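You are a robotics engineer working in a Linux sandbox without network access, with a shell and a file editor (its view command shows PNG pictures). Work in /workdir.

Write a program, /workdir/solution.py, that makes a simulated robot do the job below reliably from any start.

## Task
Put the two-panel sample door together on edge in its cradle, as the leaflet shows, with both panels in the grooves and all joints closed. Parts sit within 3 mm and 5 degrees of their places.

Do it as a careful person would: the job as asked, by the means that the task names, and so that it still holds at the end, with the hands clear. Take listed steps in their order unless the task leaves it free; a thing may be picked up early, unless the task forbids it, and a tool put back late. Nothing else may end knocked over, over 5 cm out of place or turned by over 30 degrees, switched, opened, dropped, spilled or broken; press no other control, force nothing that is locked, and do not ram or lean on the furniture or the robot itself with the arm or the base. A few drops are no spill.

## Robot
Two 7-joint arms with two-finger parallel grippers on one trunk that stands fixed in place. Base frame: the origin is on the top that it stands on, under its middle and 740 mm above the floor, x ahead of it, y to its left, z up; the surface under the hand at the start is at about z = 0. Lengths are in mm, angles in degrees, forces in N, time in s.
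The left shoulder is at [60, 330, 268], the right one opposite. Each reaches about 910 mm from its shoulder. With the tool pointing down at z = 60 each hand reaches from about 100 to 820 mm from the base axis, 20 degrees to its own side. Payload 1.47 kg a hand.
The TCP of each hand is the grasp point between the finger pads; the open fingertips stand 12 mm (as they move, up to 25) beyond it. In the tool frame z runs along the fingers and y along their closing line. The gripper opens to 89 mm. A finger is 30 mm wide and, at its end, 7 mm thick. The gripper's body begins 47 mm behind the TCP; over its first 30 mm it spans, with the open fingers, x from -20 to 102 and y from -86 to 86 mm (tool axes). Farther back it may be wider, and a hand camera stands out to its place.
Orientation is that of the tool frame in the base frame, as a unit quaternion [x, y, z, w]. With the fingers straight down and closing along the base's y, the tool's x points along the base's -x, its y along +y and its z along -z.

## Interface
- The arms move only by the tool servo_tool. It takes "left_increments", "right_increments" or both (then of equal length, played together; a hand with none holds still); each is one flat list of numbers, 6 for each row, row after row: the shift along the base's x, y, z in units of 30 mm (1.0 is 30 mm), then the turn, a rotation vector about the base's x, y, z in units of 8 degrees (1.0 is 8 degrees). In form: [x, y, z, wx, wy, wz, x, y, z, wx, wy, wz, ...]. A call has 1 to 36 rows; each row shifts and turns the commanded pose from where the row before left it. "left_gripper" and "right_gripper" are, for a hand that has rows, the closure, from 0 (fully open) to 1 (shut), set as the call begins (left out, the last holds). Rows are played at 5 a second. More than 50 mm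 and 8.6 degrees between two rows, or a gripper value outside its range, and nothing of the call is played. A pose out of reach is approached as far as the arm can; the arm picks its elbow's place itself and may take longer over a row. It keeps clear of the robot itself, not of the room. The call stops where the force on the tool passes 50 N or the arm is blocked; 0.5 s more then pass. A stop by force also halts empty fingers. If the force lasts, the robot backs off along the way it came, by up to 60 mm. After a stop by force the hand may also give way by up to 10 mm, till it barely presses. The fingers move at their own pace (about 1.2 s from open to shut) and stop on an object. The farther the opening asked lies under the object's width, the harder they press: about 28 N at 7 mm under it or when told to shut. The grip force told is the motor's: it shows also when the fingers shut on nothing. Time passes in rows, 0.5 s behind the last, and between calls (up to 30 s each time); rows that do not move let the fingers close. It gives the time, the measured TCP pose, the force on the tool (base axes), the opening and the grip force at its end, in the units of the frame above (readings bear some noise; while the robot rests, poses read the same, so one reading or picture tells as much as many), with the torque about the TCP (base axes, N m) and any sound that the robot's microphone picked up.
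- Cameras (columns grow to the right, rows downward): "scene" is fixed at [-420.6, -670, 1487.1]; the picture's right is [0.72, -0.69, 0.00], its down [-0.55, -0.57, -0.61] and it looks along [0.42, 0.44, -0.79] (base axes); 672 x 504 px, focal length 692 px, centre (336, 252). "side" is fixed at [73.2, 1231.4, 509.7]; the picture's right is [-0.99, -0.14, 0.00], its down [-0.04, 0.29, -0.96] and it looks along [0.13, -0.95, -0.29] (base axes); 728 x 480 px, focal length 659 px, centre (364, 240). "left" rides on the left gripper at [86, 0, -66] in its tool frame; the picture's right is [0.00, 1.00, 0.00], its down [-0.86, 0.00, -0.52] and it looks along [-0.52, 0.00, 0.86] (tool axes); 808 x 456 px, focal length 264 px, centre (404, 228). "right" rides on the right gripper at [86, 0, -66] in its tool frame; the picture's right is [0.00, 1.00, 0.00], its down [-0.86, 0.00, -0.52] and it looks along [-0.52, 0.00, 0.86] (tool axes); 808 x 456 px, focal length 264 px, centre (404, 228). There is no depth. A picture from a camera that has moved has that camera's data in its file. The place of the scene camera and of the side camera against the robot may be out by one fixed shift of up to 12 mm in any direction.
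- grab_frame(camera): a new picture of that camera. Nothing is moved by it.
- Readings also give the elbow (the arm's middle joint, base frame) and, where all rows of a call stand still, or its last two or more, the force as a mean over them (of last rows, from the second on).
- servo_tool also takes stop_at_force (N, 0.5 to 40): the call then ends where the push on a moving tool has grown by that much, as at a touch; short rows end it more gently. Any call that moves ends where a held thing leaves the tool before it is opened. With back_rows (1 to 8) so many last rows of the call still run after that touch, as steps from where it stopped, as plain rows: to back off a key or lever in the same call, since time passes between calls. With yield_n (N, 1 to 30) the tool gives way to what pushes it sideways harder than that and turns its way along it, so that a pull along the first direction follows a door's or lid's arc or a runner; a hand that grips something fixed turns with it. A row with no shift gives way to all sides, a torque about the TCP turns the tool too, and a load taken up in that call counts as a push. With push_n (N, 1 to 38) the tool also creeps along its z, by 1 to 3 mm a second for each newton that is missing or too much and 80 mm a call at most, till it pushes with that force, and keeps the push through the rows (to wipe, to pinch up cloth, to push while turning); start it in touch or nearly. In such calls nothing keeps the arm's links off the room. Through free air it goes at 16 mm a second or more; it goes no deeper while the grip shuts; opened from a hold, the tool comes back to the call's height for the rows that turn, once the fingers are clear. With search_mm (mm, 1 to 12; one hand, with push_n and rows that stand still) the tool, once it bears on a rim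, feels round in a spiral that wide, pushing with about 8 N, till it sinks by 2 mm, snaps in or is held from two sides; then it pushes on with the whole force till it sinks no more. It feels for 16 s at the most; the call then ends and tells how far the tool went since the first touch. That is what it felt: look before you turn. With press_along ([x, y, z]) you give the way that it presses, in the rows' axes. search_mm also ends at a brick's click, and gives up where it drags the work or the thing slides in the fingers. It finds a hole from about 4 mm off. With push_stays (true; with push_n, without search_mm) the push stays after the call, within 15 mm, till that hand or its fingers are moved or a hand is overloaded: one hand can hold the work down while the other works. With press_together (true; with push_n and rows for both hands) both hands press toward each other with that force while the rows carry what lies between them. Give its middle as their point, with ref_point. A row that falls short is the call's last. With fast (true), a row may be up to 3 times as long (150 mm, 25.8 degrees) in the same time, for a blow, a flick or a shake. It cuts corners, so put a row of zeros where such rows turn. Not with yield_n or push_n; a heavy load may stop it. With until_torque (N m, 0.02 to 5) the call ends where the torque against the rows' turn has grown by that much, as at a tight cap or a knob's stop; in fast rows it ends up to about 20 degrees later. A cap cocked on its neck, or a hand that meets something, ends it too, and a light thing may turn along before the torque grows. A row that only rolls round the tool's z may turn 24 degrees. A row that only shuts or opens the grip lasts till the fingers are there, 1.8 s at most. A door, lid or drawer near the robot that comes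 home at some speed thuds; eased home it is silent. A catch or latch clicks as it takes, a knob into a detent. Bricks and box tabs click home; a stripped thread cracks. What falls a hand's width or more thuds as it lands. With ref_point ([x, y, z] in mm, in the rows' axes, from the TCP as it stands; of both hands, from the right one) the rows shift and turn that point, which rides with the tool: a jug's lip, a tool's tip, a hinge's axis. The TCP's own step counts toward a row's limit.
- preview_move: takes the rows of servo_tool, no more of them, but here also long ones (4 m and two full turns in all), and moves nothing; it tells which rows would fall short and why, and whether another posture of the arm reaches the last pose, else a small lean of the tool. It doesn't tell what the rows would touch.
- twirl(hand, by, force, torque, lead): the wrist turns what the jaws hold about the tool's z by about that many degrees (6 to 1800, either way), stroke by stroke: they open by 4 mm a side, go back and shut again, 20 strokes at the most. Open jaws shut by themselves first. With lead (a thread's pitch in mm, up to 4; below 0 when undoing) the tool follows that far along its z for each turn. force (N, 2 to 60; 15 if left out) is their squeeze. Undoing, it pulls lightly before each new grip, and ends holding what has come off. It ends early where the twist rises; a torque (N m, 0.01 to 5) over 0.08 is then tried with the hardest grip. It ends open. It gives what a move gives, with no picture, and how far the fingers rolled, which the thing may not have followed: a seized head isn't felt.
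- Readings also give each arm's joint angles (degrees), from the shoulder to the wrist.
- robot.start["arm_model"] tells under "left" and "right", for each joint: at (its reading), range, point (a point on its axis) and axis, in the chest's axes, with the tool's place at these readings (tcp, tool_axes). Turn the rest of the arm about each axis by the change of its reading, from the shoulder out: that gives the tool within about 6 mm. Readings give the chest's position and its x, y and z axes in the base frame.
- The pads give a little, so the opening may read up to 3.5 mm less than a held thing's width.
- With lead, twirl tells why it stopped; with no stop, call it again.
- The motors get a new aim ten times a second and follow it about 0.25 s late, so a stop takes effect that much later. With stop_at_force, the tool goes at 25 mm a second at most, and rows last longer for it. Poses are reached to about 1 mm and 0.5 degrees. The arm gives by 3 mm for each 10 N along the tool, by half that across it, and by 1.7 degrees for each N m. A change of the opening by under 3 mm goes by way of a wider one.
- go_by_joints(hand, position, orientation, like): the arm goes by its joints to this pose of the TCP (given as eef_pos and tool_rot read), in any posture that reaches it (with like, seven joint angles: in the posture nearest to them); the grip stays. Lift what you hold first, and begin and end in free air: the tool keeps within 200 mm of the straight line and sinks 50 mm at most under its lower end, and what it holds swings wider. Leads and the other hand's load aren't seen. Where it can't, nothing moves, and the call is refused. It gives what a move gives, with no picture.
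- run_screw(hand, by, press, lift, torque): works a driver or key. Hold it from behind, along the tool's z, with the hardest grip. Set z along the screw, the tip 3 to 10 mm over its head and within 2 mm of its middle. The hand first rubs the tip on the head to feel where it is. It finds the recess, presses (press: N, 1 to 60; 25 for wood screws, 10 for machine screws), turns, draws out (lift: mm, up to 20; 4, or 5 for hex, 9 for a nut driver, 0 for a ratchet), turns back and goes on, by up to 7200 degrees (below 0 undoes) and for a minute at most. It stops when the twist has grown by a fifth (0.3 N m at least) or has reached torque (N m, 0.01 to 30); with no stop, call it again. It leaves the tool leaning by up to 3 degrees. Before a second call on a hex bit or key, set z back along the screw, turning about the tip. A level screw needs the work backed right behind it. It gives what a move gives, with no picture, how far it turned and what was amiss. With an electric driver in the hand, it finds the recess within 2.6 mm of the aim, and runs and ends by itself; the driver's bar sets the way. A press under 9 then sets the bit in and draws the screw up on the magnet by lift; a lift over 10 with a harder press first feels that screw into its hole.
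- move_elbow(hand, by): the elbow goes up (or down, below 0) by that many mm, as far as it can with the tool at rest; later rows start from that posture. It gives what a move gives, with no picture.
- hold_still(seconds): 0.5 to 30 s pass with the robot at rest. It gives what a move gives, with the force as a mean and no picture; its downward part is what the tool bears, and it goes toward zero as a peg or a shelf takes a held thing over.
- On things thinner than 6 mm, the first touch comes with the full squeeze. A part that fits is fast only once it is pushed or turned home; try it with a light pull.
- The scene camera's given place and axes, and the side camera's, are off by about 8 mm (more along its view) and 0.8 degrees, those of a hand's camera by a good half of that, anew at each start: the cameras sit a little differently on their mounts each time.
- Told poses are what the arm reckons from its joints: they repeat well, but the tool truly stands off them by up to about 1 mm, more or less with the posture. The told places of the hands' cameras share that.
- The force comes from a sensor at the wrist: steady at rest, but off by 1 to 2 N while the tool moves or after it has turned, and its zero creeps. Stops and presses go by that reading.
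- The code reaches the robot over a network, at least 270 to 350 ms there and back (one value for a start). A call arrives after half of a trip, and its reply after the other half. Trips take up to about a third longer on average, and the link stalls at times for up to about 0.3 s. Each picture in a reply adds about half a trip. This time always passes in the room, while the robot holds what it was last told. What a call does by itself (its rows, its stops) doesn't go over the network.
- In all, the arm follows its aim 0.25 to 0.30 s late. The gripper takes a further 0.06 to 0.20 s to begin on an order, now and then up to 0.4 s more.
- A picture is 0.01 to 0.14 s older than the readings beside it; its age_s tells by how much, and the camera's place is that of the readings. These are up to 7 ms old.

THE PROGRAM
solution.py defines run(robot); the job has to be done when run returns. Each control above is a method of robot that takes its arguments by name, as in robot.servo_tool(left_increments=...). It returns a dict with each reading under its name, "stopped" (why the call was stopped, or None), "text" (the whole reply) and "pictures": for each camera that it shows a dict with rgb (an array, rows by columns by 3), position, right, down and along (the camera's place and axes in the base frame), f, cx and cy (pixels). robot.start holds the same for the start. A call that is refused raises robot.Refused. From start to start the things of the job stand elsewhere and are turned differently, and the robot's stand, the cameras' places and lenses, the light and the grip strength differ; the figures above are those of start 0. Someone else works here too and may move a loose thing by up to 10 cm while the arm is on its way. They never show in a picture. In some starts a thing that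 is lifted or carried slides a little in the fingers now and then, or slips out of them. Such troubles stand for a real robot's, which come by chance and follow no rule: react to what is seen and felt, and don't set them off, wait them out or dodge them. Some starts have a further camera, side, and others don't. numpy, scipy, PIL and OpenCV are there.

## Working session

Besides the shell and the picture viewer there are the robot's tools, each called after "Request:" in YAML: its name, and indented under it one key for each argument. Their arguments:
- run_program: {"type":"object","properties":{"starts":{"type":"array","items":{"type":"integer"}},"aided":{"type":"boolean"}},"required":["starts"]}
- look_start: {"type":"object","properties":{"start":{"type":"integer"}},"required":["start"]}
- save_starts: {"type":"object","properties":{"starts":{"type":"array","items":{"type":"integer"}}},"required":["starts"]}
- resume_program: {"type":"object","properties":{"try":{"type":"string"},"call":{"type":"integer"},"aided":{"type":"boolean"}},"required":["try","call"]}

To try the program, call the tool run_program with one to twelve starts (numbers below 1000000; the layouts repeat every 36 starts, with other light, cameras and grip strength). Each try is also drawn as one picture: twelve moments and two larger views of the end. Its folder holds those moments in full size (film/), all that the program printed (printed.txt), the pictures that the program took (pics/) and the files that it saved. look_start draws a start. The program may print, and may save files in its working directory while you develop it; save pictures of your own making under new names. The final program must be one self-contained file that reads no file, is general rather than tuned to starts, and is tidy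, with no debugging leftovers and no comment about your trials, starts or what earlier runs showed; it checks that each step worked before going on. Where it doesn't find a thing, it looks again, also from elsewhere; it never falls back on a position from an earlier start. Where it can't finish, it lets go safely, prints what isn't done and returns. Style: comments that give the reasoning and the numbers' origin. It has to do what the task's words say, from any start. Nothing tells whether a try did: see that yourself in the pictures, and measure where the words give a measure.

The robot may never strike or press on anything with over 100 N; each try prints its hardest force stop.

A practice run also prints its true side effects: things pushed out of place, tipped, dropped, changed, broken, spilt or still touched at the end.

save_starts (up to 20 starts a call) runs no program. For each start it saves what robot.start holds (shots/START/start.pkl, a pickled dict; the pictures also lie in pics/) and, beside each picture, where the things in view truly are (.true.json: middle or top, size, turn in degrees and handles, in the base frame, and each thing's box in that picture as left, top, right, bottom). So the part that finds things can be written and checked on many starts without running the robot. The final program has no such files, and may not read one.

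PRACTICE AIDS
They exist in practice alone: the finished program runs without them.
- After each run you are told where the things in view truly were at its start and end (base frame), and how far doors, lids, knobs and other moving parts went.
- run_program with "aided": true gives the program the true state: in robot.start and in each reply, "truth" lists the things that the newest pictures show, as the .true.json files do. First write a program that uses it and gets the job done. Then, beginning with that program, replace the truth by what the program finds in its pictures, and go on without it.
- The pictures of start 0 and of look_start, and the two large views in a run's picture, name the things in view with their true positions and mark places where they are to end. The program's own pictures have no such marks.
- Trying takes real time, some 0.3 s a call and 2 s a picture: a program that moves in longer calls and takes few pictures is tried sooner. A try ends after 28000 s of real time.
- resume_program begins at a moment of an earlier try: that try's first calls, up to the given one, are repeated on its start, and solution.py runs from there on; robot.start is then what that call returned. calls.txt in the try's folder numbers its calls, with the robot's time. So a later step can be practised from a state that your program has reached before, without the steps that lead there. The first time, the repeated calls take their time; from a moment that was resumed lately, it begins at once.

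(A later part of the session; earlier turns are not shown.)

```bash
cd /workdir; cat src/1_geometry.py src/2_vision.py
```

```text
"""Put the two-panel sample door together in its cradle."""
import itertools
from collections import namedtuple
from functools import cache, cached_property
from operator import itemgetter

import cv2
import numpy as np
from scipy.optimize import least_squares
from scipy.sparse.csgraph import dijkstra
from scipy.spatial import ConvexHull
from scipy.spatial.transform import Rotation


# ----------------------------------------------------------------------------------------------
# Geometry. Lengths are in mm and angles in degrees; a pose is a 4 x 4 matrix.
# ----------------------------------------------------------------------------------------------

EX, EY, EZ = np.eye(3)
first = itemgetter(0)


def turn(axis, degrees):
    """Rotation matrix about a unit axis; a stack of them for an array of angles."""
    k = np.array([[0, -axis[2], axis[1]], [axis[2], 0, -axis[0]], [-axis[1], axis[0], 0]])
    angle = np.radians(np.asarray(degrees, float))[..., None, None]
    return np.eye(3) + np.sin(angle) * k + (1 - np.cos(angle)) * (k @ k)


def pose(place=(0, 0, 0), axes=np.eye(3)):
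    place, axes = np.asarray(place, float), np.asarray(axes, float)
    result = np.zeros(np.broadcast_shapes(place.shape[:-1], axes.shape[:-2]) + (4, 4))
    result[..., :3, :3], result[..., :3, 3], result[..., 3, 3] = axes, place, 1
    return result


def inverse(frame):
    return np.linalg.inv(frame)


def carry(frame, points):
    """Points (n, 3) given in a frame, or in each of a stack of frames, in the outer frame."""
    return points @ np.swapaxes(frame[..., :3, :3], -1, -2) + frame[..., None, :3, 3]


def shifted(frame, by):
    return pose(by) @ frame


def nudge(six):
    """The pose for a shift and a rotation vector."""
    six = np.asarray(six, float)
    return pose(six[..., :3], Rotation.from_rotvec(six[..., 3:], degrees=True).as_matrix())


def difference(start, end):
    """Shift and rotation vector, in the outer frame's axes, that lead from one pose to another."""
    spin = Rotation.from_matrix(end[:3, :3] @ start[:3, :3].T).as_rotvec(degrees=True)
    return np.r_[end[:3, 3] - start[:3, 3], spin]


def between(start, end, share):
    """The pose at that share of the straight way from one pose to another."""
    step = nudge(share * difference(start, end))
    return pose(start[:3, 3] + step[:3, 3], step[:3, :3] @ start[:3, :3])


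def length(vectors):
    return np.sqrt((np.asarray(vectors) ** 2).sum(-1))


def unit(vectors):
    return vectors / (length(vectors)[..., None] + 1e-12)


def apart(start, end):
    """Distance and angle between two poses."""
    six = difference(start, end)
    return length(six[:3]), length(six[3:])


def wrap(degrees):
    return (degrees + 180) % 360 - 180


def both(half):
    return -half, half


def grid(xs, ys, zs):
    """All combinations of the coordinates: for three pairs, the corners of a box."""
    return np.array(list(itertools.product(xs, ys, zs)), float)


def bearing(azimuth, elevation):
    return turn(EZ, azimuth) @ turn(EY, -elevation) @ EX


class Shape:
    """A union of convex solids, each given by its corners, with points strung along its edges.

    boxes: corner sets whose bounds stand for the shape in collision checks.
    half_turns: the axes about which a half turn leaves the shape as it was.
    """

    def __init__(self, solids, boxes=None, half_turns=(), spacing=4):
        self.corners = np.concatenate(solids)
        self.low, self.high = self.corners.min(0), self.corners.max(0)
        self.bounds = np.c_[np.r_[np.eye(3), -np.eye(3)], np.r_[-self.high, self.low]]
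        self.boxes = [(box.min(0), box.max(0)) for box in boxes or solids]
        self.twins = [pose()] + [pose(axes=turn(axis, 180)) for axis in half_turns]
        self.faces = [np.unique(ConvexHull(s).equations.round(5), axis=0) for s in solids]
        self.edges = []
        for solid, faces in zip(solids, self.faces):
            lies_on = np.abs(solid @ faces[:, :3].T + faces[:, 3]) < 0.02
            for i, j in itertools.combinations(range(len(solid)), 2):
                if (lies_on[i] & lies_on[j]).sum() >= 2 and length(solid[j] - solid[i]) > 5:
                    self.edges.append(solid[[i, j]])
        samples = [self._sample_edge(*edge, spacing) for edge in self.edges]
        self.points, self.tangents, self.outward = map(np.concatenate, zip(*samples))
        self.probes = np.r_[self.points, self.points[self.holds(self.points / 2)] / 2]

    def _sample_edge(self, a, b, spacing):
        """Points of a solid's edge at which the whole shape has an edge too.

        A small ring round the point tells: on a flat face half of it lies in the air.
        """
        count, tangent = max(1, round(length(b - a) / spacing)), unit(b - a)
        points = a + np.outer((np.arange(count) + 0.5) / count, b - a)
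        ring = turn(tangent, np.arange(0, 360, 10)) @ unit(np.cross(tangent, (0.3, 0.5, 0.8)))
        in_air = ~self.holds(points[:, None] + 0.1 * ring)
        keep = in_air.any(1) & (np.abs(in_air.sum(1) - 18) > 2)
        return points[keep], np.tile(tangent, (keep.sum(), 1)), unit(in_air @ ring)[keep]

    @cached_property
    def ridges(self):
        """The long outer edges, once for each direction that a half turn doesn't repeat."""
        hull, kept = np.unique(ConvexHull(self.corners).equations.round(5), axis=0), []
        for edge in self.edges + [edge[::-1] for edge in self.edges]:
            outer = (np.abs(edge @ hull[:, :3].T + hull[:, 3]) < 0.02).all(0).sum() >= 2
            if outer and length(edge[1] - edge[0]) > 100 and not any(
                    length(carry(twin, edge) - old).max() < 5 for twin in self.twins for old in kept):
                kept.append(edge)
        return kept

    @cached_property
    def sketch(self):
        """For quick tries: 70 of the edge points, their tangents, and a table of which of them
        show from each of 9 x 9 x 9 directions."""
        index = np.linspace(0, len(self.points) - 1, 70).astype(int)
        lifted = (self.points + 0.2 * self.outward)[index]
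        eyes = 5000 * unit(grid(*[range(-4, 5)] * 3))
        shows = np.array([~self.hides(eye, lifted) for eye in eyes])
        return self.points[index], self.tangents[index], shows

    def holds(self, points, margin=1e-3):
        return np.any([(points @ f[:, :3].T + f[:, 3] < margin).all(-1) for f in self.faces], 0)

    def hides(self, eye, points):
        """Which lines of sight from the eye to the points pass through the shape."""
        def cuts(faces, ends):
            rate = faces[:, :3] @ (ends - eye).T + 1e-12
            share = -(faces[:, :3] @ eye + faces[:, 3])[:, None] / rate
            enters = np.where(rate < 0, share, 0).max(0, initial=0)
            return enters < np.where(rate > 0, share, 1).min(0, initial=1)

        hidden = cuts(self.bounds, points)
        if hidden.any():
            hidden[hidden] = np.any([cuts(faces, points[hidden]) for faces in self.faces], 0)
        return hidden


# ----------------------------------------------------------------------------------------------
# The kit. All sizes were measured in close pictures of it, to about 0.2 mm. In each part's own
# frame x runs through the door's thickness, y along the stiles and z along the rails.
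# ----------------------------------------------------------------------------------------------

HALF_THICK, HALF_WIDE = 9.5, 22.5       # stiles and rails are cut from 19 x 45 stock
HALF_GROOVE, GROOVE_DEPTH = 3.65, 8.0
STILE_END, RAIL_PITCH = 170.0, 147.5    # from the stile's middle to its end and outer mortises
SHOULDER, TENON_TIP = 65.0, 86.0        # from the rail's middle
HALF_PANEL = np.array([3.0, 58.0, 72.0])
CRADLE_FLOOR, CHEEK_TOP = 12.0, 36.0


def make_cradle():
    """A board with two pairs of cheeks and two end stops, each with a 3 x 6 lead-in."""
    solids = [grid(both(37.5), both(195), (0, CRADLE_FLOOR))]
    cheek = np.r_[grid([9.9], (85, 145), (CRADLE_FLOOR, 30)), grid([12.9], (85, 145), [CHEEK_TOP]),
                  grid([30], (85, 145), (CRADLE_FLOOR, CHEEK_TOP))]
    stop = np.r_[grid(both(22), [170.5], (CRADLE_FLOOR, 28)), grid(both(22), [173.5], [34]),
                 grid(both(22), [190], (CRADLE_FLOOR, 34))]
    for end in both(1):
        solids += [cheek * (-1, end, 1), cheek * (1, end, 1), stop * (1, end, 1)]
    return Shape(solids, half_turns=[EZ], spacing=6)


def make_slotted_block():
    cuts = (-90, -63.7), (-56.3, -3.7), (3.7, 56.3), (63.7, 90)
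    solids = [grid(both(90), side, (0, 26)) for side in ((-35, -15), (15, 35))]
    solids += [grid(xs, both(15), (0, 26)) for xs in cuts]
    return Shape(solids, [np.concatenate(solids)], [EZ], spacing=6)


def make_rack():
    solids = [grid(xs, both(70), (6, 26)) for xs in ((-58, -35.8), both(28.2), (35.8, 58))]
    solids.append(grid(both(58), both(70), (0, 6)))
    return Shape(solids, half_turns=[EZ], spacing=6)


def make_stile():
    """The groove opens toward +z; it holds three mortises, 30 long and 24 deep."""
    last, groove, wide = RAIL_PITCH + 15, both(HALF_GROOVE), both(HALF_WIDE)
    solids = [grid(groove, both(last), (-HALF_WIDE, HALF_WIDE - 24))]
    for side in both(1):
        solids += [grid((HALF_GROOVE, HALF_THICK), both(STILE_END), wide) * (side, 1, 1),
                   grid(groove, (last, STILE_END), wide) * (1, side, 1),
                   grid(groove, (15, last - 30), (HALF_WIDE - 24, HALF_WIDE - GROOVE_DEPTH))
                   * (1, side, 1)]
    return Shape(solids, [np.concatenate(solids)], [EZ])


def make_rail(grooved_sides, half_turns):
    """grooved_sides: the signs of y at which the rail's edge has a groove."""
    long = both(SHOULDER)
    core = [side * (HALF_WIDE - GROOVE_DEPTH * (side in grooved_sides)) for side in both(1)]
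    face = grid((HALF_GROOVE, HALF_THICK), both(HALF_WIDE), long)
    body = [face, face * (-1, 1, 1), grid(both(HALF_GROOVE), core, long)]
    tenon = np.r_[grid(both(3.3), both(14.6), (SHOULDER, TENON_TIP - 4)),
                  grid(both(1.6), both(12.5), [TENON_TIP])]
    tenons = [tenon, tenon * (1, 1, -1)]
    return Shape(body + tenons, [np.concatenate(body)] + tenons, half_turns, spacing=3)


def make_panel():
    """A board whose upper and lower edges are eased from 6 to 3.6 over their last 4."""
    thick, wide, tall = HALF_PANEL
    solid = np.r_[grid(both(thick), both(wide), both(tall - 4)),
                  grid(both(1.8), both(wide), both(tall))]
    return Shape([solid], half_turns=[EX, EY, EZ])


CRADLE, BLOCK, RACK = make_cradle(), make_slotted_block(), make_rack()
STILE, PANEL = make_stile(), make_panel()
RAIL = make_rail((), [EX, EY, EZ])      # any rail, as long as its grooves haven't been seen
END_RAIL, TWIN_RAIL = make_rail((1,), [EY]), make_rail((-1, 1), [EX, EY, EZ])
RAILS = RAIL, END_RAIL, TWIN_RAIL
# The leaflet is an A3 board that leans back by 30 degrees; its frame lies at its lower edge.
# A flight of boxes covers the board, and one more the prop behind its middle.
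LEAFLET = Shape([carry(pose(4 * EZ, turn(EY, 30)), grid((0, 0.5), both(210), (0, 300)))],
                [grid((19 * i - 6, 19 * i + 26), both(212), (33 * i - 5, 33 * i + 36))
                 for i in range(8)] + [grid((110, 195), both(190), (0, 170))], spacing=10)
FIXTURES = CRADLE, BLOCK, RACK, LEAFLET


class Body:
    """A thing on the table and the pose at which it was last seen."""

    def __init__(self, shape, where):
        self.shape, self.pose = shape, where
        self.grooves = np.zeros(2)      # rails: evidence of a groove at -y and at +y
        self.looks = 0

    @property
    def place(self):
        return self.pose[:3, 3]

    def points(self):
        return carry(self.pose, self.shape.points)
# ----------------------------------------------------------------------------------------------
# Vision. Straight edges are matched between pictures into lines in space, the known shapes are
# tried along these lines, and the best tries are fitted to the edges to a fraction of a pixel.
# ----------------------------------------------------------------------------------------------

# Spreads (three shifts, three turns) that the fits allow. The first two are the robot's own
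# figures for a camera's mount and for the tool's true place against the told one.
MOUNT_SPREAD = np.array([4, 4, 6, 0.5, 0.5, 0.5])
VIEW_SPREAD = np.array([0.5, 0.5, 0.5, 0.08, 0.08, 0.08])
LOOSE = np.array([30, 30, 30, 20, 20, 20.0])
UPRIGHT = np.array([30, 30, 0.02, 0.01, 0.01, 20])


def told_pose(picture):
    axes = Rotation.from_matrix(np.c_[picture["right"], picture["down"], picture["along"]])
    return pose(picture["position"], axes.as_matrix())


class Camera:
    """A hand's camera: its told place in the tool frame and the error of that place."""

    def __init__(self, picture, tool):
        self.mount = inverse(tool) @ told_pose(picture)
        self.error, self.table_warmth = np.zeros(6), 0

    def tool_pose(self, eye, target, roll):
        """The tool's pose for a look at the target, which then shows 8 degrees above the
        picture's middle, away from the fingers."""
        along = unit(target - eye)
        right = unit(np.cross(along, EX + 0.01 * EY))
        axes = np.c_[right, np.cross(along, right), along] @ turn(EZ, roll) @ turn(EX, -8)
        return pose(eye, axes) @ inverse(self.mount)


class View:
    """One picture with its camera's pose. robot_balls mark what the robot itself covers."""

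    def __init__(self, camera, picture, robot_balls):
        self.camera, self.told, self.tweak = camera, told_pose(picture), np.zeros(6)
        self.focal, self.centre = picture["f"], np.array([picture["cx"], picture["cy"]]) - 0.5
        self.rgb = np.ascontiguousarray(picture["rgb"], np.uint8)
        self.size = np.array(self.rgb.shape[1::-1])
        self.robot_balls = robot_balls

    @property
    def pose(self):
        return self.told @ nudge(self.camera.error + self.tweak)

    @property
    def eye(self):
        return self.pose[:3, 3]

    def rays(self, pixels):
        flat = (pixels - self.centre) / self.focal
        return unit(np.concatenate([flat, np.ones_like(flat[..., :1])], -1)) @ self.pose[:3, :3].T

    def project(self, points):
        """Pixels of points; those behind the camera land far outside the picture."""
        where = self.pose
        local = (points - where[:3, 3]) @ where[:3, :3]
        return self.centre + self.focal * local[..., :2] / np.maximum(local[..., 2:], 1e-3)

    def cells(self, pixels):
        """Array indices of pixels. Those outside fall on the rim, which is not usable."""
        whole = (pixels + 0.5).clip(0, self.size - 1).astype(int)
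        return whole[..., 1], whole[..., 0]

    @cached_property
    def usable(self):
        """The pixels that the robot doesn't cover, less a rim."""
        coarse = np.stack(np.meshgrid(*[np.arange(1.5, n, 4) for n in self.size]), -1)
        rays, covered = self.rays(coarse), np.zeros(coarse.shape[:2], np.uint8)
        for offset, radius in zip(self.robot_balls[:, :3] - self.eye, self.robot_balls[:, 3] + 2):
< truncated lines 343-455 >
...ncorrected camera


def fit(views, spreads, bodies, reaches, anchors=(), cameras=()):
    """Move bodies till their edges lie on the pictures' (Gauss-Newton, one step for each reach).

    spreads: the bodies to move, each with how far it may be off, in its own axes.
    bodies: all that may hide them. anchors: bodies that stay, and so pin down the views, which
    may then shift a little. cameras: those whose mounts are fitted too.
    Returns the spread that is left of each moved body.
    """
    movers = {**spreads, **dict.fromkeys(cameras, MOUNT_SPREAD),
              **dict.fromkeys(views if anchors or cameras else (), VIEW_SPREAD)}
    slots = {mover: np.arange(6) + 6 * i for i, mover in enumerate(movers)}
    prior = np.concatenate(list(movers.values())) ** -2.0
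    origins = {body: body.pose for body in spreads}
    drift = np.concatenate([np.zeros(6 * len(spreads))] + [camera.error for camera in cameras]
                           + [view.tweak for view in views if view in slots])
    sights = [(view, body, view.visible(body, bodies))
              for view in views for body in [*spreads, *anchors]]
    for reach in reaches:
        normal, pull = np.diag(prior), -prior * drift
        for view, body, index in sights:
            if len(index) < 3:
                continue
            offsets, weights, across = view.offsets(body, index, reach)
            weights = weights / (1 + (3 * offsets / reach) ** 2) ** 2
            relative, points = inverse(view.pose) @ body.pose, body.shape.points[index]
            local = carry(relative, points)
            rate = np.c_[across, -(across * local[:, :2]).sum(1) / local[:, 2]]
            rate *= view.focal / local[:, 2:]       # pixels for each mm, in the camera's axes
            by_view = -np.c_[rate, np.radians(np.cross(local, rate))]
            rate = rate @ relative[:3, :3]
            rates = {body: np.c_[rate, np.radians(np.cross(points, rate))],
                     view: by_view, view.camera: by_view}
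            jacobian = np.hstack([rates[mover] for mover in rates if mover in slots])
            slot = np.concatenate([slots[mover] for mover in rates if mover in slots])
            normal[np.ix_(slot, slot)] += jacobian.T @ (jacobian * weights[:, None])
            pull[slot] += jacobian.T @ (weights * offsets)
        drift = drift + np.linalg.solve(normal, pull)
        for mover, slot in slots.items():
            if mover in origins:
                mover.pose = origins[mover] @ nudge(drift[slot])
            elif mover in cameras:
                mover.error = drift[slot]
            else:
                mover.tweak = drift[slot]
    left = np.sqrt(np.diag(inverse(normal)))
    return {body: left[slots[body]] for body in spreads}


def support(views, body, bodies):
    """How many of the body's edge points show in the pictures, and how many should."""
    shown = expected = 0
    for view in views:
        index = view.visible(body, bodies)
        if len(index):
            offsets, weights, _ = view.offsets(body, index, 1.5)
            shown += (np.minimum(4 * weights, 1) * np.exp(-(offsets / 0.9) ** 4)).sum()
            expected += len(index)
    return shown, expected


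def lines_in_space(views):
    """End points of the straight edges on which three views or more agree, the best first."""
    found = []
    for view in views:
        ends, tries = view.rays(view.strokes), []
        normals = unit(np.cross(ends[:, 0], ends[:, 1]))
        for other in views:
            if not 40 < length(other.eye - view.eye) < 600:
                continue
            # A stroke and its camera span a plane; two such planes cut in the edge itself.
            theirs = other.rays(other.strokes)
            planes = unit(np.cross(theirs[:, 0], theirs[:, 1]))
            depths = (planes @ (other.eye - view.eye)) / (ends @ planes.T + 1e-9)
            heights = view.eye[2] + depths * ends[..., 2:]
            i, j = np.nonzero(((heights > -3) & (heights < 280) & (depths > 60)).all(1)
                              & (np.abs(normals @ planes.T) < 0.985))
            lines = view.eye + depths[i, :, j][..., None] * ends[i]
            way = theirs[j, 1] - theirs[j, 0]
            shares = np.einsum("nek,nk->ne", unit(lines - other.eye) - theirs[j, :1], way)
            shares = np.sort(shares, 1) / (way * way).sum(1, keepdims=True)
            overlap = np.ptp(shares.clip(0, 1), axis=1) / np.maximum(1, np.ptp(shares, axis=1))
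            keep = (overlap > 0.4) & (np.abs(length(lines[:, 1] - lines[:, 0]) - 235) < 200)
            tries.append((i[keep], lines[keep]))
        if not tries:
            continue
        stroke, lines = map(np.concatenate, zip(*tries))
        points = np.linspace(lines[:, 0], lines[:, 1], 8, axis=1)
        tangents, merit = unit(lines[:, 1:] - lines[:, :1]), 0
        for other in views:
            shows, in_view = other.edginess(points, tangents)
            merit = merit + (shows * in_view).mean(1) ** 3 - 0.15 * in_view.mean(1)
        order = np.argsort(-merit)
        best = order[np.unique(stroke[order], return_index=True)[1]]
        found += [(merit[i], lines[i], view.eye) for i in best if merit[i] > 1.3]
    found.sort(key=lambda entry: -entry[0] * np.sqrt(length(entry[1][1] - entry[1][0])))
    rest, distinct = np.reshape([(*line, eye) for _, line, eye in found], (-1, 3, 3)), []
    while len(rest):
        # A better line accounts for every stroke that it runs along in that stroke's picture.
        (a, b, _), rest = rest[0], rest[1:]
        distinct.append((a, b))
        eyes = rest[:, 2:]
        ends, ray_a, ray_b = unit(rest[:, :2] - eyes), unit(a - eyes), unit(b - eyes)
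        aside = np.abs((ends * unit(np.cross(ray_a, ray_b))).sum(-1)).max(1)
        along = length(ends - (ray_a + ray_b) / 2) / length(ray_b - ray_a)
        rest = rest[(aside * views[0].focal > 2) | (along.max(1) > 0.9)]
    return np.reshape(distinct, (-1, 2, 3))


def coloured_like(views, shape, points):
    """For sets of points in space, the share of their sightings that has the shape's colour.

    Against the table, wood is warmer by 0.17 to 0.38, primer and paper by 0.12 to 0.24.
    """
    least, most = (0.08, 0.29) if shape in (PANEL, LEAFLET) else (0.13, 1)
    fitting = seen = 0
    for view in views:
        cells = view.cells(view.project(points))
        warmth, usable = view.warmth[cells] - view.camera.table_warmth, view.usable[cells]
        fitting = fitting + (usable & (warmth > least) & (warmth < most)).sum(-1)
        seen = seen + usable.sum(-1)
    return fitting / np.maximum(seen, 2 * points.shape[-2])


def poses_along(shape, line):
    """Poses in which one of the shape's ridges runs along a line, in steps of about 7 mm."""
    def frame(ends):
        way = unit(ends[1] - ends[0])
        side = unit(np.cross(EZ + 1e-6 * EX, way))
        return pose(ends[0], np.c_[way, side, np.cross(way, side)])

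    rolls = np.arange(0, 360, 3 if shape is PANEL else 9)
    if shape in FIXTURES:
        level = np.c_[line[:, :2], [line[:, 2].mean()] * 2]
        line, rolls = level, rolls[:int(length(level - line).max() < 3)]
    found = [np.zeros((0, 4, 4))]
    for ridge in shape.ridges:
        whole, seen = length(ridge[1] - ridge[0]), length(line[1] - line[0])
        if 0.3 * whole < seen < whole + 10:
            slides = np.linspace(3, seen - whole - 3, int((whole - seen + 10) / 7) + 2)
            steps = pose(slides[:, None, None] * EX, turn(EX, rolls)).reshape(-1, 4, 4)
            found.append(frame(line) @ steps @ inverse(frame(ridge)))
    found = np.concatenate(found)
    if shape in FIXTURES:
        found = found[(np.abs(found[:, 2, 3]) < 7) & (found[:, 2, 2] > 0.99)]
        found[:, 2, 3] = 0
    return found


def likeness(views, shape, poses):
    """Quick scores of a stack of poses: the share of the sketch that lies on edges."""
    points, tangents, shows = shape.sketch
    points, tangents = carry(poses, points), tangents @ np.swapaxes(poses[:, :3, :3], 1, 2)
    shown = expected = 0
    for view in views:
        cell = (4 * unit(view.eye - points) @ poses[:, :3, :3] + 4.5).astype(int) @ (81, 9, 1)
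        edginess, in_view = view.edginess(points, tangents)
        in_view &= shows[cell, np.arange(points.shape[1])]
        shown, expected = shown + (edginess * in_view).sum(1), expected + in_view.sum(1)
    return shown / (expected + 20)


def sunk(body, bodies, depth):
    """Whether a body would reach that deep into the table or into another body."""
    def enters(a, b):
        local = carry(inverse(b.pose) @ a.pose, a.shape.probes)
        if b.shape in RAILS:        # grooves and mortises may well hold something
            local = local[np.abs(local[:, 1]) < HALF_WIDE - GROOVE_DEPTH - depth]
        elif b.shape is STILE:
            local = local[local[:, 2] < -depth]
        return any(((local > low + depth) & (local < high - depth)).all(1).sum() > 1
                   for low, high in b.shape.boxes)

    return body.points()[:, 2].min() < -depth - 1 or any(
        enters(body, other) or enters(other, body)
        or (other.shape is body.shape is PANEL and length(body.place - other.place) < 25)
        for other in bodies if other is not body)


def best_along(views, line, shape, bodies):
    """Quick scores and poses of the best few tries of a shape along a line."""
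    middle = line.mean(0)
    views = [view for view in views if view.usable[view.cells(view.project(middle))]]
    views = sorted(views, key=lambda view: length(view.eye - middle))[:7]
    core = grid(*np.linspace(shape.low, shape.high, 5)[[1, 3]].T)
    if shape is LEAFLET:
        core = (shape.corners + shape.corners.mean(0)) / 2
    poses = poses_along(shape, line)
    poses = poses[(poses[:, 2, :3] @ shape.corners.T).min(1) + poses[:, 2, 3] > -6]
    poses = poses[coloured_like(views, shape, carry(poses, core)) > 0.65]
    for body in bodies:
        if length(body.points() - middle).min() < 200:
            poses = poses[~body.shape.holds(carry(inverse(body.pose) @ poses, core)).any(1)]
    if not len(poses):
        return []
    scores = likeness(views, shape, poses)
    return [(scores[i], poses[i]) for i in np.argsort(-scores)[:4]]


def best_fit(views, shape, poses, bodies, spread):
    """Fit a shape from each of some poses; the body that explains most edges, if any does.

    A true pose shows 0.6 to 0.9 of its edges. A panel's faint sides show less, and so does
    the rack while the panels in it aren't known.
    """
    least = {RACK: 0.3, PANEL: 0.42}.get(shape, 0.5)
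    best, most = None, 15
    for where in poses:
        body = Body(shape, where)
        for reaches in ((5, 4, 3), (2, 1.5, 1.5)):
            fit(views, {body: spread}, bodies, reaches)
        shown, expected = support(views, body, bodies)
        body.share = shown / (expected + 1)
        if shown - least * expected > most and not sunk(body, bodies, 2.5):
            best, most = body, shown - least * expected
    return best


def distinct(shape, poses, count, by):
    """The first few of some poses that put the shape at least so far from one another."""
    kept = []
    for where in poses:
        corners = carry(where @ np.array(shape.twins), grid(*zip(shape.low, shape.high)))
        if all(length(corners - other).max(1).min() > by for _, other in kept):
            kept.append((where, corners[0]))
            if len(kept) == count:
                break
    return [where for where, _ in kept]


def find(views, lines, shape, bodies, most=1):
    """Up to `most` bodies of a shape that aren't among the known ones, the surest first."""
    points = np.linspace(lines[:, 0], lines[:, 1], 5, axis=1)
    fresh, tries, found = coloured_like(views, shape, points) > 0.15, {}, []
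    while len(found) < most:
        known = bodies + found
        for body in known:
            margin = 12 if body.shape is LEAFLET else 2
            fresh &= body.shape.holds(carry(inverse(body.pose), points), margin).mean(1) < 0.7
        for i in np.flatnonzero(fresh):
            if i not in tries and sum(bool(tries[j]) for j in tries if fresh[j]) < 40:
                tries[i] = best_along(views, lines[i], shape, known)
        ranked = sorted(itertools.chain(*tries.values()), key=lambda entry: -entry[0])
        poses = (where for _, where in ranked if not sunk(Body(shape, where), found, 4))
        body = best_fit(views, shape, distinct(shape, poses, 10, 6), known,
                        UPRIGHT if shape in FIXTURES else LOOSE)
        if body is None:
            break
        found.append(body)
    return found


def find_near(views, shape, guess, bodies, spread, pivot=(0, 0, 0)):
    """The body at about a guessed pose, or None. spread: how far it may be off, in its own
    axes, where it turns about the pivot."""
    random, pivot, pool = np.random.default_rng(0), pose(pivot), guess[None]
    for scale in (1, 0.4, 0.15):
        steps = pivot @ nudge(random.normal(size=(400, 6)) * spread * scale) @ inverse(pivot)
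        pool = np.r_[pool, pool[np.arange(400) % len(pool)] @ steps]
        pool = pool[np.argsort(-likeness(views, shape, pool))]
        pool = np.array(distinct(shape, pool, 8, 2))
    return best_fit(views, shape, [guess, *pool[:3]], bodies, 3 * np.array(spread, float))


def groove_signs(views, body, bodies):
    """Evidence for (above 0) or against a groove in each narrow side of a rail or stile.

    Across a plain side the brightness runs evenly; a groove breaks it by a fifth or more.
    """
    wide, long = (EZ, EY) if body.shape is STILE else (EY, EZ)
    across = np.linspace(-6, 6, 9)
    signs = np.zeros(2)
    for view, (i, side) in itertools.product(views, enumerate(both(1))):
        local = (side * (HALF_WIDE + 0.3) * wide + np.linspace(-55, 55, 23)[:, None, None] * long
                 + across[:, None] * EX)
        points = carry(body.pose, local)
        pixels = view.project(points)
        shows = view.usable[view.cells(pixels)].ravel()
        for other in bodies:
            back = inverse(other.pose)
            shows &= ~other.shape.hides(carry(back, view.eye[None])[0],
                                        carry(back, points.reshape(-1, 3)))
        rows = shows.reshape(-1, 9).all(1)
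        (u, v), (du, dv) = unit(pixels[12, 4] - pixels[10, 4]), pixels[11, -1] - pixels[11, 0]
        breadth = abs(u * dv - v * du)      # under 4 pixels, blur mixes the side with the rest
        if rows.sum() > 5 and breadth > 4:
            profile = cv2.remap(view.rgb[..., 0], pixels[rows].astype(np.float32), None,
                                cv2.INTER_LINEAR).mean(0)
            uneven = np.ptp(profile - np.linspace(*profile[[0, -1]], 9)) / profile.mean()
            GROOVE_LOG.append((i, breadth, uneven, profile, rows.mean()))  # DEV
            signs[i] += rows.mean() * min(1, (breadth - 4) / 4) * np.clip(uneven / 0.14 - 1, -1, 1)
    return signs
```

```bash
cd /workdir; sed -n 70,190p src/2_vision.py; cat src/3_arm.py
```

```text
        """The pixels that the robot doesn't cover, less a rim."""
        coarse = np.stack(np.meshgrid(*[np.arange(1.5, n, 4) for n in self.size]), -1)
        rays, covered = self.rays(coarse), np.zeros(coarse.shape[:2], np.uint8)
        for offset, radius in zip(self.robot_balls[:, :3] - self.eye, self.robot_balls[:, 3] + 2):
            if length(offset) > radius + 15:        # not the balls round this very camera
                covered |= rays @ offset > np.sqrt(offset @ offset - radius ** 2)
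        covered = cv2.morphologyEx(covered, cv2.MORPH_CLOSE, np.ones((3, 3)))
        return np.pad(cv2.resize(covered, self.size.tolist())[3:-3, 3:-3] == 0, 3)

    @cached_property
    def warmth(self):
        """Red against blue, which tells the kit from the blue table in light and shade alike."""
        red, _, blue = cv2.split(cv2.blur(self.rgb, (3, 3)).astype(np.float32))
        return (red - blue) / (red + blue + 10)

    @cached_property
    def nearness(self):
        """For eight directions of an edge, how near each pixel is to such an edge (0 to 255)."""
        smooth = cv2.GaussianBlur(self.rgb, (0, 0), 0.7)
        rows, columns = np.nonzero(cv2.Canny(smooth, 40, 90, L2gradient=True))
        slope = (cv2.Sobel(smooth, cv2.CV_32F, 0, 1) - 1j * cv2.Sobel(smooth, cv2.CV_32F, 1, 0))
        double_angle = np.angle((slope[rows, columns] ** 2).sum(1), deg=True)
        maps = []
        for direction in range(0, 360, 45):
            alike = np.abs(wrap(double_angle - direction)) < 45
            canvas = np.ones(self.usable.shape, np.uint8)
            canvas[rows[alike], columns[alike]] = 0
            maps.append(255 * np.exp(-(cv2.distanceTransform(canvas, cv2.DIST_L2, 3) / 2.2) ** 2))
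        return np.array(maps, np.uint8)

    @cached_property
    def strokes(self):
        """End pixels of the straight edges in brightness and in colour."""
        channels = self.rgb[..., 1], (self.warmth * 250 + 110).clip(0, 255).astype(np.uint8)
        found = [cv2.createLineSegmentDetector().detect(c.copy())[0] for c in channels]
        ends = np.concatenate([f for f in found if f is not None] + [np.zeros((0, 1, 4))])
        ends = ends.reshape(-1, 2, 2)
        return ends[(length(ends[:, 1] - ends[:, 0]) > 18) & self.usable[self.cells(ends.mean(1))]]

    def edginess(self, points, tangents):
        """How well edges through points in space show here (0 to 1), and which are in view."""
        pixels = self.project(points)
        way = self.project(points + tangents) - pixels
        direction = np.round(np.arctan2(way[..., 1], way[..., 0]) * 8 / np.pi).astype(int) % 8
        cells = self.cells(pixels)
        return self.nearness[(direction, *cells)] / 255, self.usable[cells]

    def visible(self, body, bodies):
        """Indices of the body's edge points that nothing known hides."""
        shape, eye = body.shape, self.eye[None]
        index = np.flatnonzero(self.usable[self.cells(self.project(body.points()))])
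        points = carry(body.pose, shape.points + 0.2 * shape.outward)
        for other in [body] + [other for other in bodies if other is not body]:
            back = inverse(other.pose)
            index = index[~other.shape.hides(carry(back, eye)[0], carry(back, points[index]))]
        return index

    def offsets(self, body, index, reach):
        """Look across the body's edges for the picture's, up to `reach` pixels to each side.

        Returns the offsets, their weights (0 where no edge shows) and the directions looked in.
        """
        points = carry(body.pose, body.shape.points[index])
        pixels = self.project(points)
        way = unit(self.project(points + body.shape.tangents[index] @ body.pose[:3, :3].T) - pixels)
        across, steps = way[:, ::-1] * (1, -1), np.arange(-reach - 1, reach + 1.1, 0.5)
        profile = 0
        for aside in (-1, 0, 1):
            spots = (pixels + aside * way)[:, None] + steps[:, None] * across[:, None]
            profile = profile + cv2.remap(self.rgb, spots.astype(np.float32), None,
                                          cv2.INTER_CUBIC, borderMode=cv2.BORDER_REPLICATE) / 3
        # Slopes count against the brightness there, so that edges in the shade weigh as much.
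        slope = length(profile[:, 2:] - profile[:, :-2]) * 200 / (profile.mean((1, 2)) + 20)[:, None]
        before, here, after, steps = slope[:, :-2], slope[:, 1:-1], slope[:, 2:], steps[2:-2]
        # Above 50 grey levels a pixel every edge is as good as another, so the nearest wins.
        merit = ((here > before) & (here >= after)) * here.clip(0, 50) * np.exp(-(steps / reach) ** 2)
        best = np.arange(len(index)), merit.argmax(1)
        bend = np.minimum(before - 2 * here + after, -1e-6)
        weights = ((here[best] - 10) / 25).clip(0, 1) * (merit[best] > 0)    # grain stays under 10
        return (steps[best[1]] + ((before - after) / bend / 4)[best]) * (weights > 0), weights, across


def calibrate(views):
    """First estimate of the cameras' mounts: rays to the same spot in two pictures must meet."""
    sift, rays = cv2.SIFT_create(1500, contrastThreshold=0.02), []
    spots = [sift.detectAndCompute(cv2.cvtColor(view.rgb, cv2.COLOR_RGB2GRAY),
                                   view.usable.astype(np.uint8)) for view in views]
    for (a, (keys_a, looks_a)), (b, (keys_b, looks_b)) in itertools.combinations(zip(views, spots), 2):
        if min(len(keys_a), len(keys_b)) > 1 and 60 < length(a.eye - b.eye) < 550:
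            pairs = np.array([(keys_a[best.queryIdx].pt, keys_b[best.trainIdx].pt) for best, second
                              in cv2.BFMatcher().knnMatch(looks_a, looks_b, 2)
                              if best.distance < 0.8 * second.distance]).reshape(-1, 2, 2)
            rays.append((a, b, pairs - 0.25))       # SIFT's pixels are a quarter off
    cameras = list(dict.fromkeys(view.camera for view in views))

    def misses(errors):
        for camera, error in zip(cameras, errors.reshape(-1, 6)):
            camera.error = error * MOUNT_SPREAD
        pixels = [errors / 3]
        for a, b, pairs in rays:
            base, ray_b = unit(b.eye - a.eye), b.rays(pairs[:, 1])
            normal_a, normal_b = np.cross(base, a.rays(pairs[:, 0])), np.cross(base, ray_b)
            pixels.append(a.focal * (normal_a * ray_b).sum(1)
                          / np.hypot(length(normal_a), length(normal_b)))
        return np.concatenate(pixels)

    errors = np.zeros(6 * len(cameras))
    for tolerance in (3, 0.5):
        errors = least_squares(misses, errors, loss="cauchy", f_scale=tolerance, max_nfev=15).x
    log("calibrated", (np.abs(misses(errors)) < 0.5).sum(), len(misses(errors)), *[c.error for c in cameras])  # DEV
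    misses(errors)
    for camera in cameras:
        # The table is the bluest thing in view, whatever the camera's colour cast.
        camera.table_warmth = np.median([np.percentile(view.warmth, 15)
                                         for view in views if view.camera is camera])
    for view in views:
        del view.usable     # it was drawn for the uncorrected camera


def fit(views, spreads, bodies, reaches, anchors=(), cameras=()):
    """Move bodies till their edges lie on the pictures' (Gauss-Newton, one step for each reach).
# ----------------------------------------------------------------------------------------------
# The arms: kinematics, clearances and paths. The robot keeps clear of itself but not of the
# room, so every move is first checked here, with the arm as balls and the room as boxes.
# ----------------------------------------------------------------------------------------------

# Shoulder to elbow, elbow to wrist and wrist to TCP with all joints at zero (from arm_model).
UPPER_ARM, FOREARM, HAND = np.array([[52.5, 0, 293], [-77.5, 0, 342.5], [-76, 0, 246.8]])
FULL_OPENING = 89.0
PARKED = np.array([-75.0, -30, 0, 110, 0, 100, 0])      # hand high up, out on the arm's own side
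JOINT_WEIGHTS = np.array([1, 1, 1, 1, 0.7, 0.7, 0.4])   # what a degree of each joint costs


def fingertip(opening):
    """How far the tips stand beyond the TCP: they swing on 55 mm links, from 12 up to 25."""
    return np.sqrt(55 ** 2 - (opening / 2 - 9.5) ** 2) - 30


def finger_balls(opening):
    """Rows of x, y, z and radius in the tool frame: 30 x 38 x 7 pads, their backs and links."""
    tip, inner = fingertip(opening), opening / 2
    link = np.array([0, np.interp(opening, (0, 45, 89), (44, 65, 78)),
                     np.interp(opening, (0, 45, 89), (-41, -50, -65)), 11])
    knuckle = np.array([0, inner + 13, tip - 45, 13])
    balls = [(x, inner + 3.5, tip - z, 3.5) for x in np.linspace(-11.5, 11.5, 5)
             for z in np.linspace(3.5, 34.5, 6) if abs(x) > 11 or z < 10]
    balls += [(x, inner + y, tip, 0) for x in both(15) for y in (0, 6)]
    balls += [(0, inner + 7.5, tip - z, 7.5) for z in (18, 25, 32)]
    balls = np.array(balls + [knuckle, (knuckle + link) / 2, link])
    return np.r_[balls, balls * (1, -1, 1, 1)]


# The gripper's body, the box on its back, the camera on its strut and the wrist, as measured
# in pictures of one hand taken by the other.
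PALM_BALLS = np.array(
    [(x, y, -56, 10) for x in both(11) for y in (-43, -22, 0, 22, 43)]
    + [(0, y, -72, 25) for y in (-30, 0, 30)] + [(0, y, -100, 34) for y in both(22)]
    + [(0, y, -132, 40) for y in both(13)] + [(0, 0, -z, 43) for z in (165, 200, 235, 268)]
    + [(-42, y, z, 18) for y in both(8) for z in (-89, -106)]
    + [(94, 0, -79, 26), (60, 0, -103, 15), (0, 46, -163, 14)], float)


def hand_balls(opening):
    return np.r_[finger_balls(opening), PALM_BALLS]


def part_balls(shape, where=pose()):
    """Balls that fill a part, for the checks while it is carried."""
    radius = max(shape.high[0], 8)
    spans = [np.linspace(*both(half - radius), int(half / 12) + 2) for half in shape.high[1:]]
    centres = carry(where, grid([0], *spans))
    return np.c_[centres, np.full(len(centres), radius + 2)]


def moved(frames, balls):
    centres = carry(frames, balls[:, :3])
    return np.concatenate([centres, np.broadcast_to(balls[:, 3:], centres.shape[:-1] + (1,))], -1)


def ball_gap(balls, others):
    """Least gap between two sets of balls; either may be a stack of sets."""
    a, b = balls[..., :3], others[..., :3]
    square = (a * a).sum(-1)[..., None] + (b * b).sum(-1)[..., None, :]
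    distance = np.sqrt(np.abs(square - 2 * a @ np.swapaxes(b, -1, -2)))
    return (distance - balls[..., 3:] - others[..., None, :, 3]).min((-1, -2))


# The mast between the arms: its foot, the plate on it and the pole that leans back.
MAST_BALLS = np.array([(-10, 0, 20, 56), (-10, 0, 70, 48), (50, 0, 108, 38), (-85, 0, 108, 55)]
                      + [(15 - z / 4, 0, z, 38) for z in range(100, 950, 50)], float)


class Room:
    """The table top and a list of boxes, each as (pose, low corner, high corner)."""

    def __init__(self, boxes):
        self.boxes = [(inverse(where @ pose((low + high) / 2)), (high - low) / 2)
                      for where, low, high in boxes]

    def gap(self, balls, enough=60, table=0):
        """Least gap of a set of balls, or of each set in a stack, told up to `enough`.

        table: the height at which to reckon with the table's top.
        """
        centres, radii = balls[..., :3].reshape(-1, 3), balls[..., 3].ravel()
        gaps = np.minimum(centres[:, 2] - radii - table, enough)
        middle, size = (centres.max(0) + centres.min(0)) / 2, np.ptp(centres, axis=0) / 2
        for to_box, half in self.boxes:
            clear = np.abs(carry(to_box, middle[None])[0]) - half - np.abs(to_box[:3, :3]) @ size
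            if clear.max() > enough + radii.max():
                continue
            beyond = np.abs(to_box[:3, :3] @ centres.T + to_box[:3, 3:]) - half[:, None]
            most = beyond.max(0)
            near = np.flatnonzero(most - radii < gaps)
            distance = length(np.maximum(beyond[:, near].T, 0)) + np.minimum(most[near], 0)
            gaps[near] = np.minimum(gaps[near], distance - radii[near])
        return gaps.reshape(balls.shape[:-1]).min(-1)


class Arm:
    """Kinematics of one arm. Joint angles are as the robot reads them, singly or in stacks."""

    def __init__(self, model, chest):
        self.shoulder = np.add(chest, model["point"][0])
        self.limits = np.array(model["range"], float)
        # The rolling joints of the left arm count the other way round.
        self.signs = np.where(np.arange(7) % 2, 1, np.sign(model["axis"][0][2]))
        self.column = np.array([(*self.shoulder[:2], z, 66 if z == 0 else 52)
                                for z in range(0, 300, 40)], float)

    def _links(self, joints):
        """Each link's axes, and the places of elbow, wrist and TCP."""
        joints, links = joints * self.signs, [np.eye(3)]
        for i in range(7):
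            links.append(links[-1] @ turn(EY if i % 2 else EZ, joints[..., i]))
        elbow = self.shoulder + links[3] @ UPPER_ARM
        wrist = elbow + links[4] @ FOREARM
        return links, elbow, wrist, wrist + links[6] @ HAND

    def tool(self, joints):
        links, _, _, tcp = self._links(joints)
        return pose(tcp, links[7] * (-1, -1, 1))

    def balls(self, joints):
        """Balls round the upper arm, and round the rest. The housings bulge sideways."""
        links, elbow, wrist, _ = self._links(joints)
        upper = [(0, y, z, 56) for y in both(68) for z in (0, 60, 120)] + [(0, 0, 200, 62)]
        fore = [(x, y, z, 54) for y in both(52) for x, z in ((0, 0), (-70, 50))]
        fore += [(-77.5, 0, z, 54) for z in (120, 175, 230, 285)]
        hinge = [(0, y, 0, 46) for y in both(42)]
        return (moved(pose(self.shoulder, links[2]), np.array(upper, float)),
                np.concatenate([moved(pose(elbow, links[4]), np.array(fore, float)),
                                moved(pose(wrist, links[5]), np.array(hinge, float))], -2))

    def jacobian(self, joints):
        """The tool's shift (mm) and turn (degrees) for one degree of each joint."""
        links, elbow, wrist, tcp = self._links(joints)
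        pivots = [self.shoulder] * 3 + [elbow, wrist, wrist, tcp]
        axes = np.stack([links[i][..., :, 1 if i % 2 == 0 else 2] for i in range(1, 8)], -2)
        levers = np.stack([tcp - pivot for pivot in pivots], -2)
        columns = np.concatenate([np.radians(np.cross(axes, levers)), axes], -1)
        return np.swapaxes(columns, -1, -2) * self.signs

    def slack(self, joints):
        """Degrees to the nearest end of a joint's range; the elbow is straight at 23."""
        slack = np.minimum(joints - self.limits[:, 0], self.limits[:, 1] - joints).min(-1)
        return np.minimum(slack, joints[..., 3] - 35)

    def postures(self, target):
        """The postures that reach a tool pose, solved in closed form for each 4 degrees of
        the last joint: it fixes the wrist's place, whose distance gives the elbow's angle."""
        q7 = np.arange(-168.0, 169, 4)
        link6 = target[:3, :3] @ turn(EZ, 180 - q7)
        reach = target[:3, 3] - link6 @ HAND - self.shoulder
        upper, fore = length(UPPER_ARM), length(FOREARM)
        bend = (length(reach) ** 2 - upper ** 2 - fore ** 2) / (2 * upper * fore)
        straight = np.arccos(unit(UPPER_ARM) @ unit(FOREARM))
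        q4 = np.degrees(np.arccos(bend.clip(-1, 1)) + straight)
        in4, in6 = turn(EY, -q4) @ UPPER_ARM + FOREARM, np.einsum("nij,ni->nj", link6, reach)
        lean = in4[:, 2] / np.hypot(in6[:, 0], in6[:, 2])
        found = []
        for side in both(1):
            q6 = np.degrees(side * np.arccos(lean.clip(-1, 1)) - np.arctan2(in6[:, 0], in6[:, 2]))
            in5 = np.einsum("nij,nj->ni", turn(EY, q6), in6)
            q5 = np.degrees(np.arctan2(in4[:, 1], in4[:, 0]) - np.arctan2(in5[:, 1], in5[:, 0]))
            link3 = link6 @ turn(EY, -q6) @ turn(EZ, -q5) @ turn(EY, -q4)
            q1 = np.degrees(np.arctan2(link3[:, 1, 2], link3[:, 0, 2]))
            q2 = np.degrees(np.arccos(link3[:, 2, 2].clip(-1, 1)))
            q3 = np.degrees(np.arctan2(link3[:, 2, 1], -link3[:, 2, 0]))
            for shoulder in (np.c_[q1, q2, q3], np.c_[q1 + 180, -q2, q3 + 180]):
                found.append(np.c_[shoulder, q4, q5, q6, q7][np.maximum(abs(bend), abs(lean)) < 1])
        found = wrap(np.concatenate(found)) * self.signs
        return found[self.slack(found) > 5]

    def strain(self, joints):
        """How awkward postures are: near a joint's end, near a singularity, or elbow low."""
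        scaled = self.jacobian(joints) / np.array([5, 5, 5, 1, 1, 1])[:, None]
        ease = np.linalg.svd(scaled, compute_uv=False)[..., -1]
        elbow_height = self._links(joints)[1][..., 2]
        return (np.maximum(0, 30 - self.slack(joints)) / 15 + np.maximum(0, 0.3 - ease) * 10
                + np.maximum(0, 480 - elbow_height) / 150 + np.abs(joints[..., 4]) / 200)

    def follow(self, joints, target):
        """The postures on a straight way of the tool, or None if a joint's end is in the way.

        The least joint motion is taken at each step, as the robot's own servo does.
        """
        start = self.tool(joints)
        steps, way = int(max(np.divide(apart(start, target), (15, 5)))) + 1, [joints]
        for share in np.r_[np.arange(1, steps + 1) / steps, 1]:
            aim = between(start, target, share)
            change = np.linalg.pinv(self.jacobian(joints)) @ difference(self.tool(joints), aim)
            joints = joints + change
            if np.abs(change).max() > 20 or self.slack(joints) < 4:
                return None
            way.append(joints)
        return np.array(way)


class Planner:
    """Clearances and paths of one arm that bears given balls, among given things."""

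    def __init__(self, arm, tool_balls, room, robot_balls):
        self.arm, self.tool_balls, self.room, self.robot_balls = arm, tool_balls, room, robot_balls

    def arm_gap(self, joints):
        """Least gap of the links to anything, and of the hand to the robot."""
        upper, fore = self.arm.balls(joints)
        hand = moved(self.arm.tool(joints), self.tool_balls[self.tool_balls[:, 3] > 5])
        outer = np.concatenate([fore, hand], -2)
        return np.min([self.room.gap(fore), ball_gap(hand, upper),
                       ball_gap(outer, np.r_[self.robot_balls, self.arm.column]),
                       ball_gap(upper, self.robot_balls), self.room.gap(upper) + 20], 0)

    def gap(self, joints):
        hand = moved(self.arm.tool(joints), self.tool_balls)
        return np.minimum(self.arm_gap(joints), self.room.gap(hand))

    def ranked_postures(self, target, near=None, margin=8):
        """Clear postures for a tool pose with their costs, the best first."""
        joints = self.arm.postures(target)
        if len(joints):
            gaps = self.arm_gap(joints)
            joints, gaps = joints[gaps > margin], gaps[gaps > margin]
        if not len(joints):
            return []
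        costs = self.arm.strain(joints) + np.maximum(0, 45 - gaps) / 30
        if near is not None:
            costs = costs + length((joints - near) * JOINT_WEIGHTS) / 250
        return [(costs[i], joints[i]) for i in np.argsort(costs)]

    def stroke(self, poses, near=None):
        """Cost and first posture of a clear straight run through tool poses, or None."""
        tried = []
        for cost, joints in self.ranked_postures(poses[-1], near):
            if any(np.abs(joints - other).max() < 15 for other in tried):
                continue
            tried.append(joints)
            for target in poses[-2::-1]:
                way = self.arm.follow(joints, target)
                if way is None or self.arm_gap(way).min() < 8:
                    break
                joints = way[-1]
            else:
                return cost + self.arm.strain(joints) / 2, joints
            if len(tried) == 4:
                break
        return None

    def waypoints(self, ends, random):
        """Clear, everyday postures about and above the way between two, and their gaps."""
        joints = ends[0] + (ends[1] - ends[0]) * random.uniform(-0.2, 1.2, (900, 1)).clip(0, 1)
        easing = (PARKED - joints) * random.random((900, 1)) * (0, 1, 1, 1, 1, 1, 0)
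        easing[:, 0] = -easing[:, 2]        # joints 1 and 3 together give the arm's bearing
        joints += easing + random.normal(size=joints.shape) * random.uniform(3, 30, (900, 1))
        # Near a singularity, or with the tool upturned, go_by_joints may take another posture.
        tame = ((self.arm.slack(joints) > 10) & (np.abs(joints[:, 1]) < 50)
                & (np.abs(joints[:, 5]) > 25) & (self.arm.tool(joints)[:, 2, 2] < -0.4))
        rises = [self.arm.follow(end, shifted(self.arm.tool(end), by * EZ))
                 for end in ends for by in (40, 90, 160)]
        joints = np.array([rise[-1] for rise in rises if rise is not None] + [*joints[tame], *ends])
        gaps = self.gap(joints)
        return joints[gaps > 32][:300], gaps[gaps > 32][:300]

    def path(self, start, goal, random):
        """Postures between which the joints may run evenly, or None.

        The cheapest route over random waypoints is tried, and a leg that isn't clear is struck
        out. The path keeps 30 mm clear, except near an end that is itself closer to something.
        """
        ends = np.array([start, goal])
        end_gaps = self.gap(ends)

        def clear(a, b):
            way = np.linspace(a, b, int(np.abs(b - a).max() / 2.5) + 2)
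            for some in (way[3::6], way):
                off = np.abs(some[:, None] - ends).max(-1)
                wanted = np.minimum(30, (end_gaps - 2 + 0.4 * off).min(-1))
                if len(some) and (self.gap(some) < wanted).any():
                    return False
            return True

        if clear(start, goal):
            return [start, goal]
        nodes, gaps = map(np.concatenate, zip((ends, end_gaps), self.waypoints(ends, random)))
        spots = np.c_[nodes * JOINT_WEIGHTS, self.arm.tool(nodes)[:, :3, 3] / 5]
        costs = length(spots[:, None] - spots) ** 1.5 * (150 - gaps[:, None] - gaps) + 1
        is_clear = cache(lambda i, j: clear(nodes[i], nodes[j]))
        for _ in range(120):
            onward, route = dijkstra(costs, indices=1, return_predecessors=True)[1], [0]
            while onward[route[-1]] >= 0:
                route.append(onward[route[-1]])
            blocked = [(i, j) for i, j in zip(route, route[1:]) if not is_clear(i, j)]
            if not blocked:
                break
            for i, j in blocked:
                costs[i, j] = costs[j, i] = np.inf
        if blocked or route[-1] != 1:
            return None
        short = [0]
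        while short[-1] != 1:
            short.append(next(j for j in route[::-1] if is_clear(short[-1], j)))
        return list(nodes[short])
```

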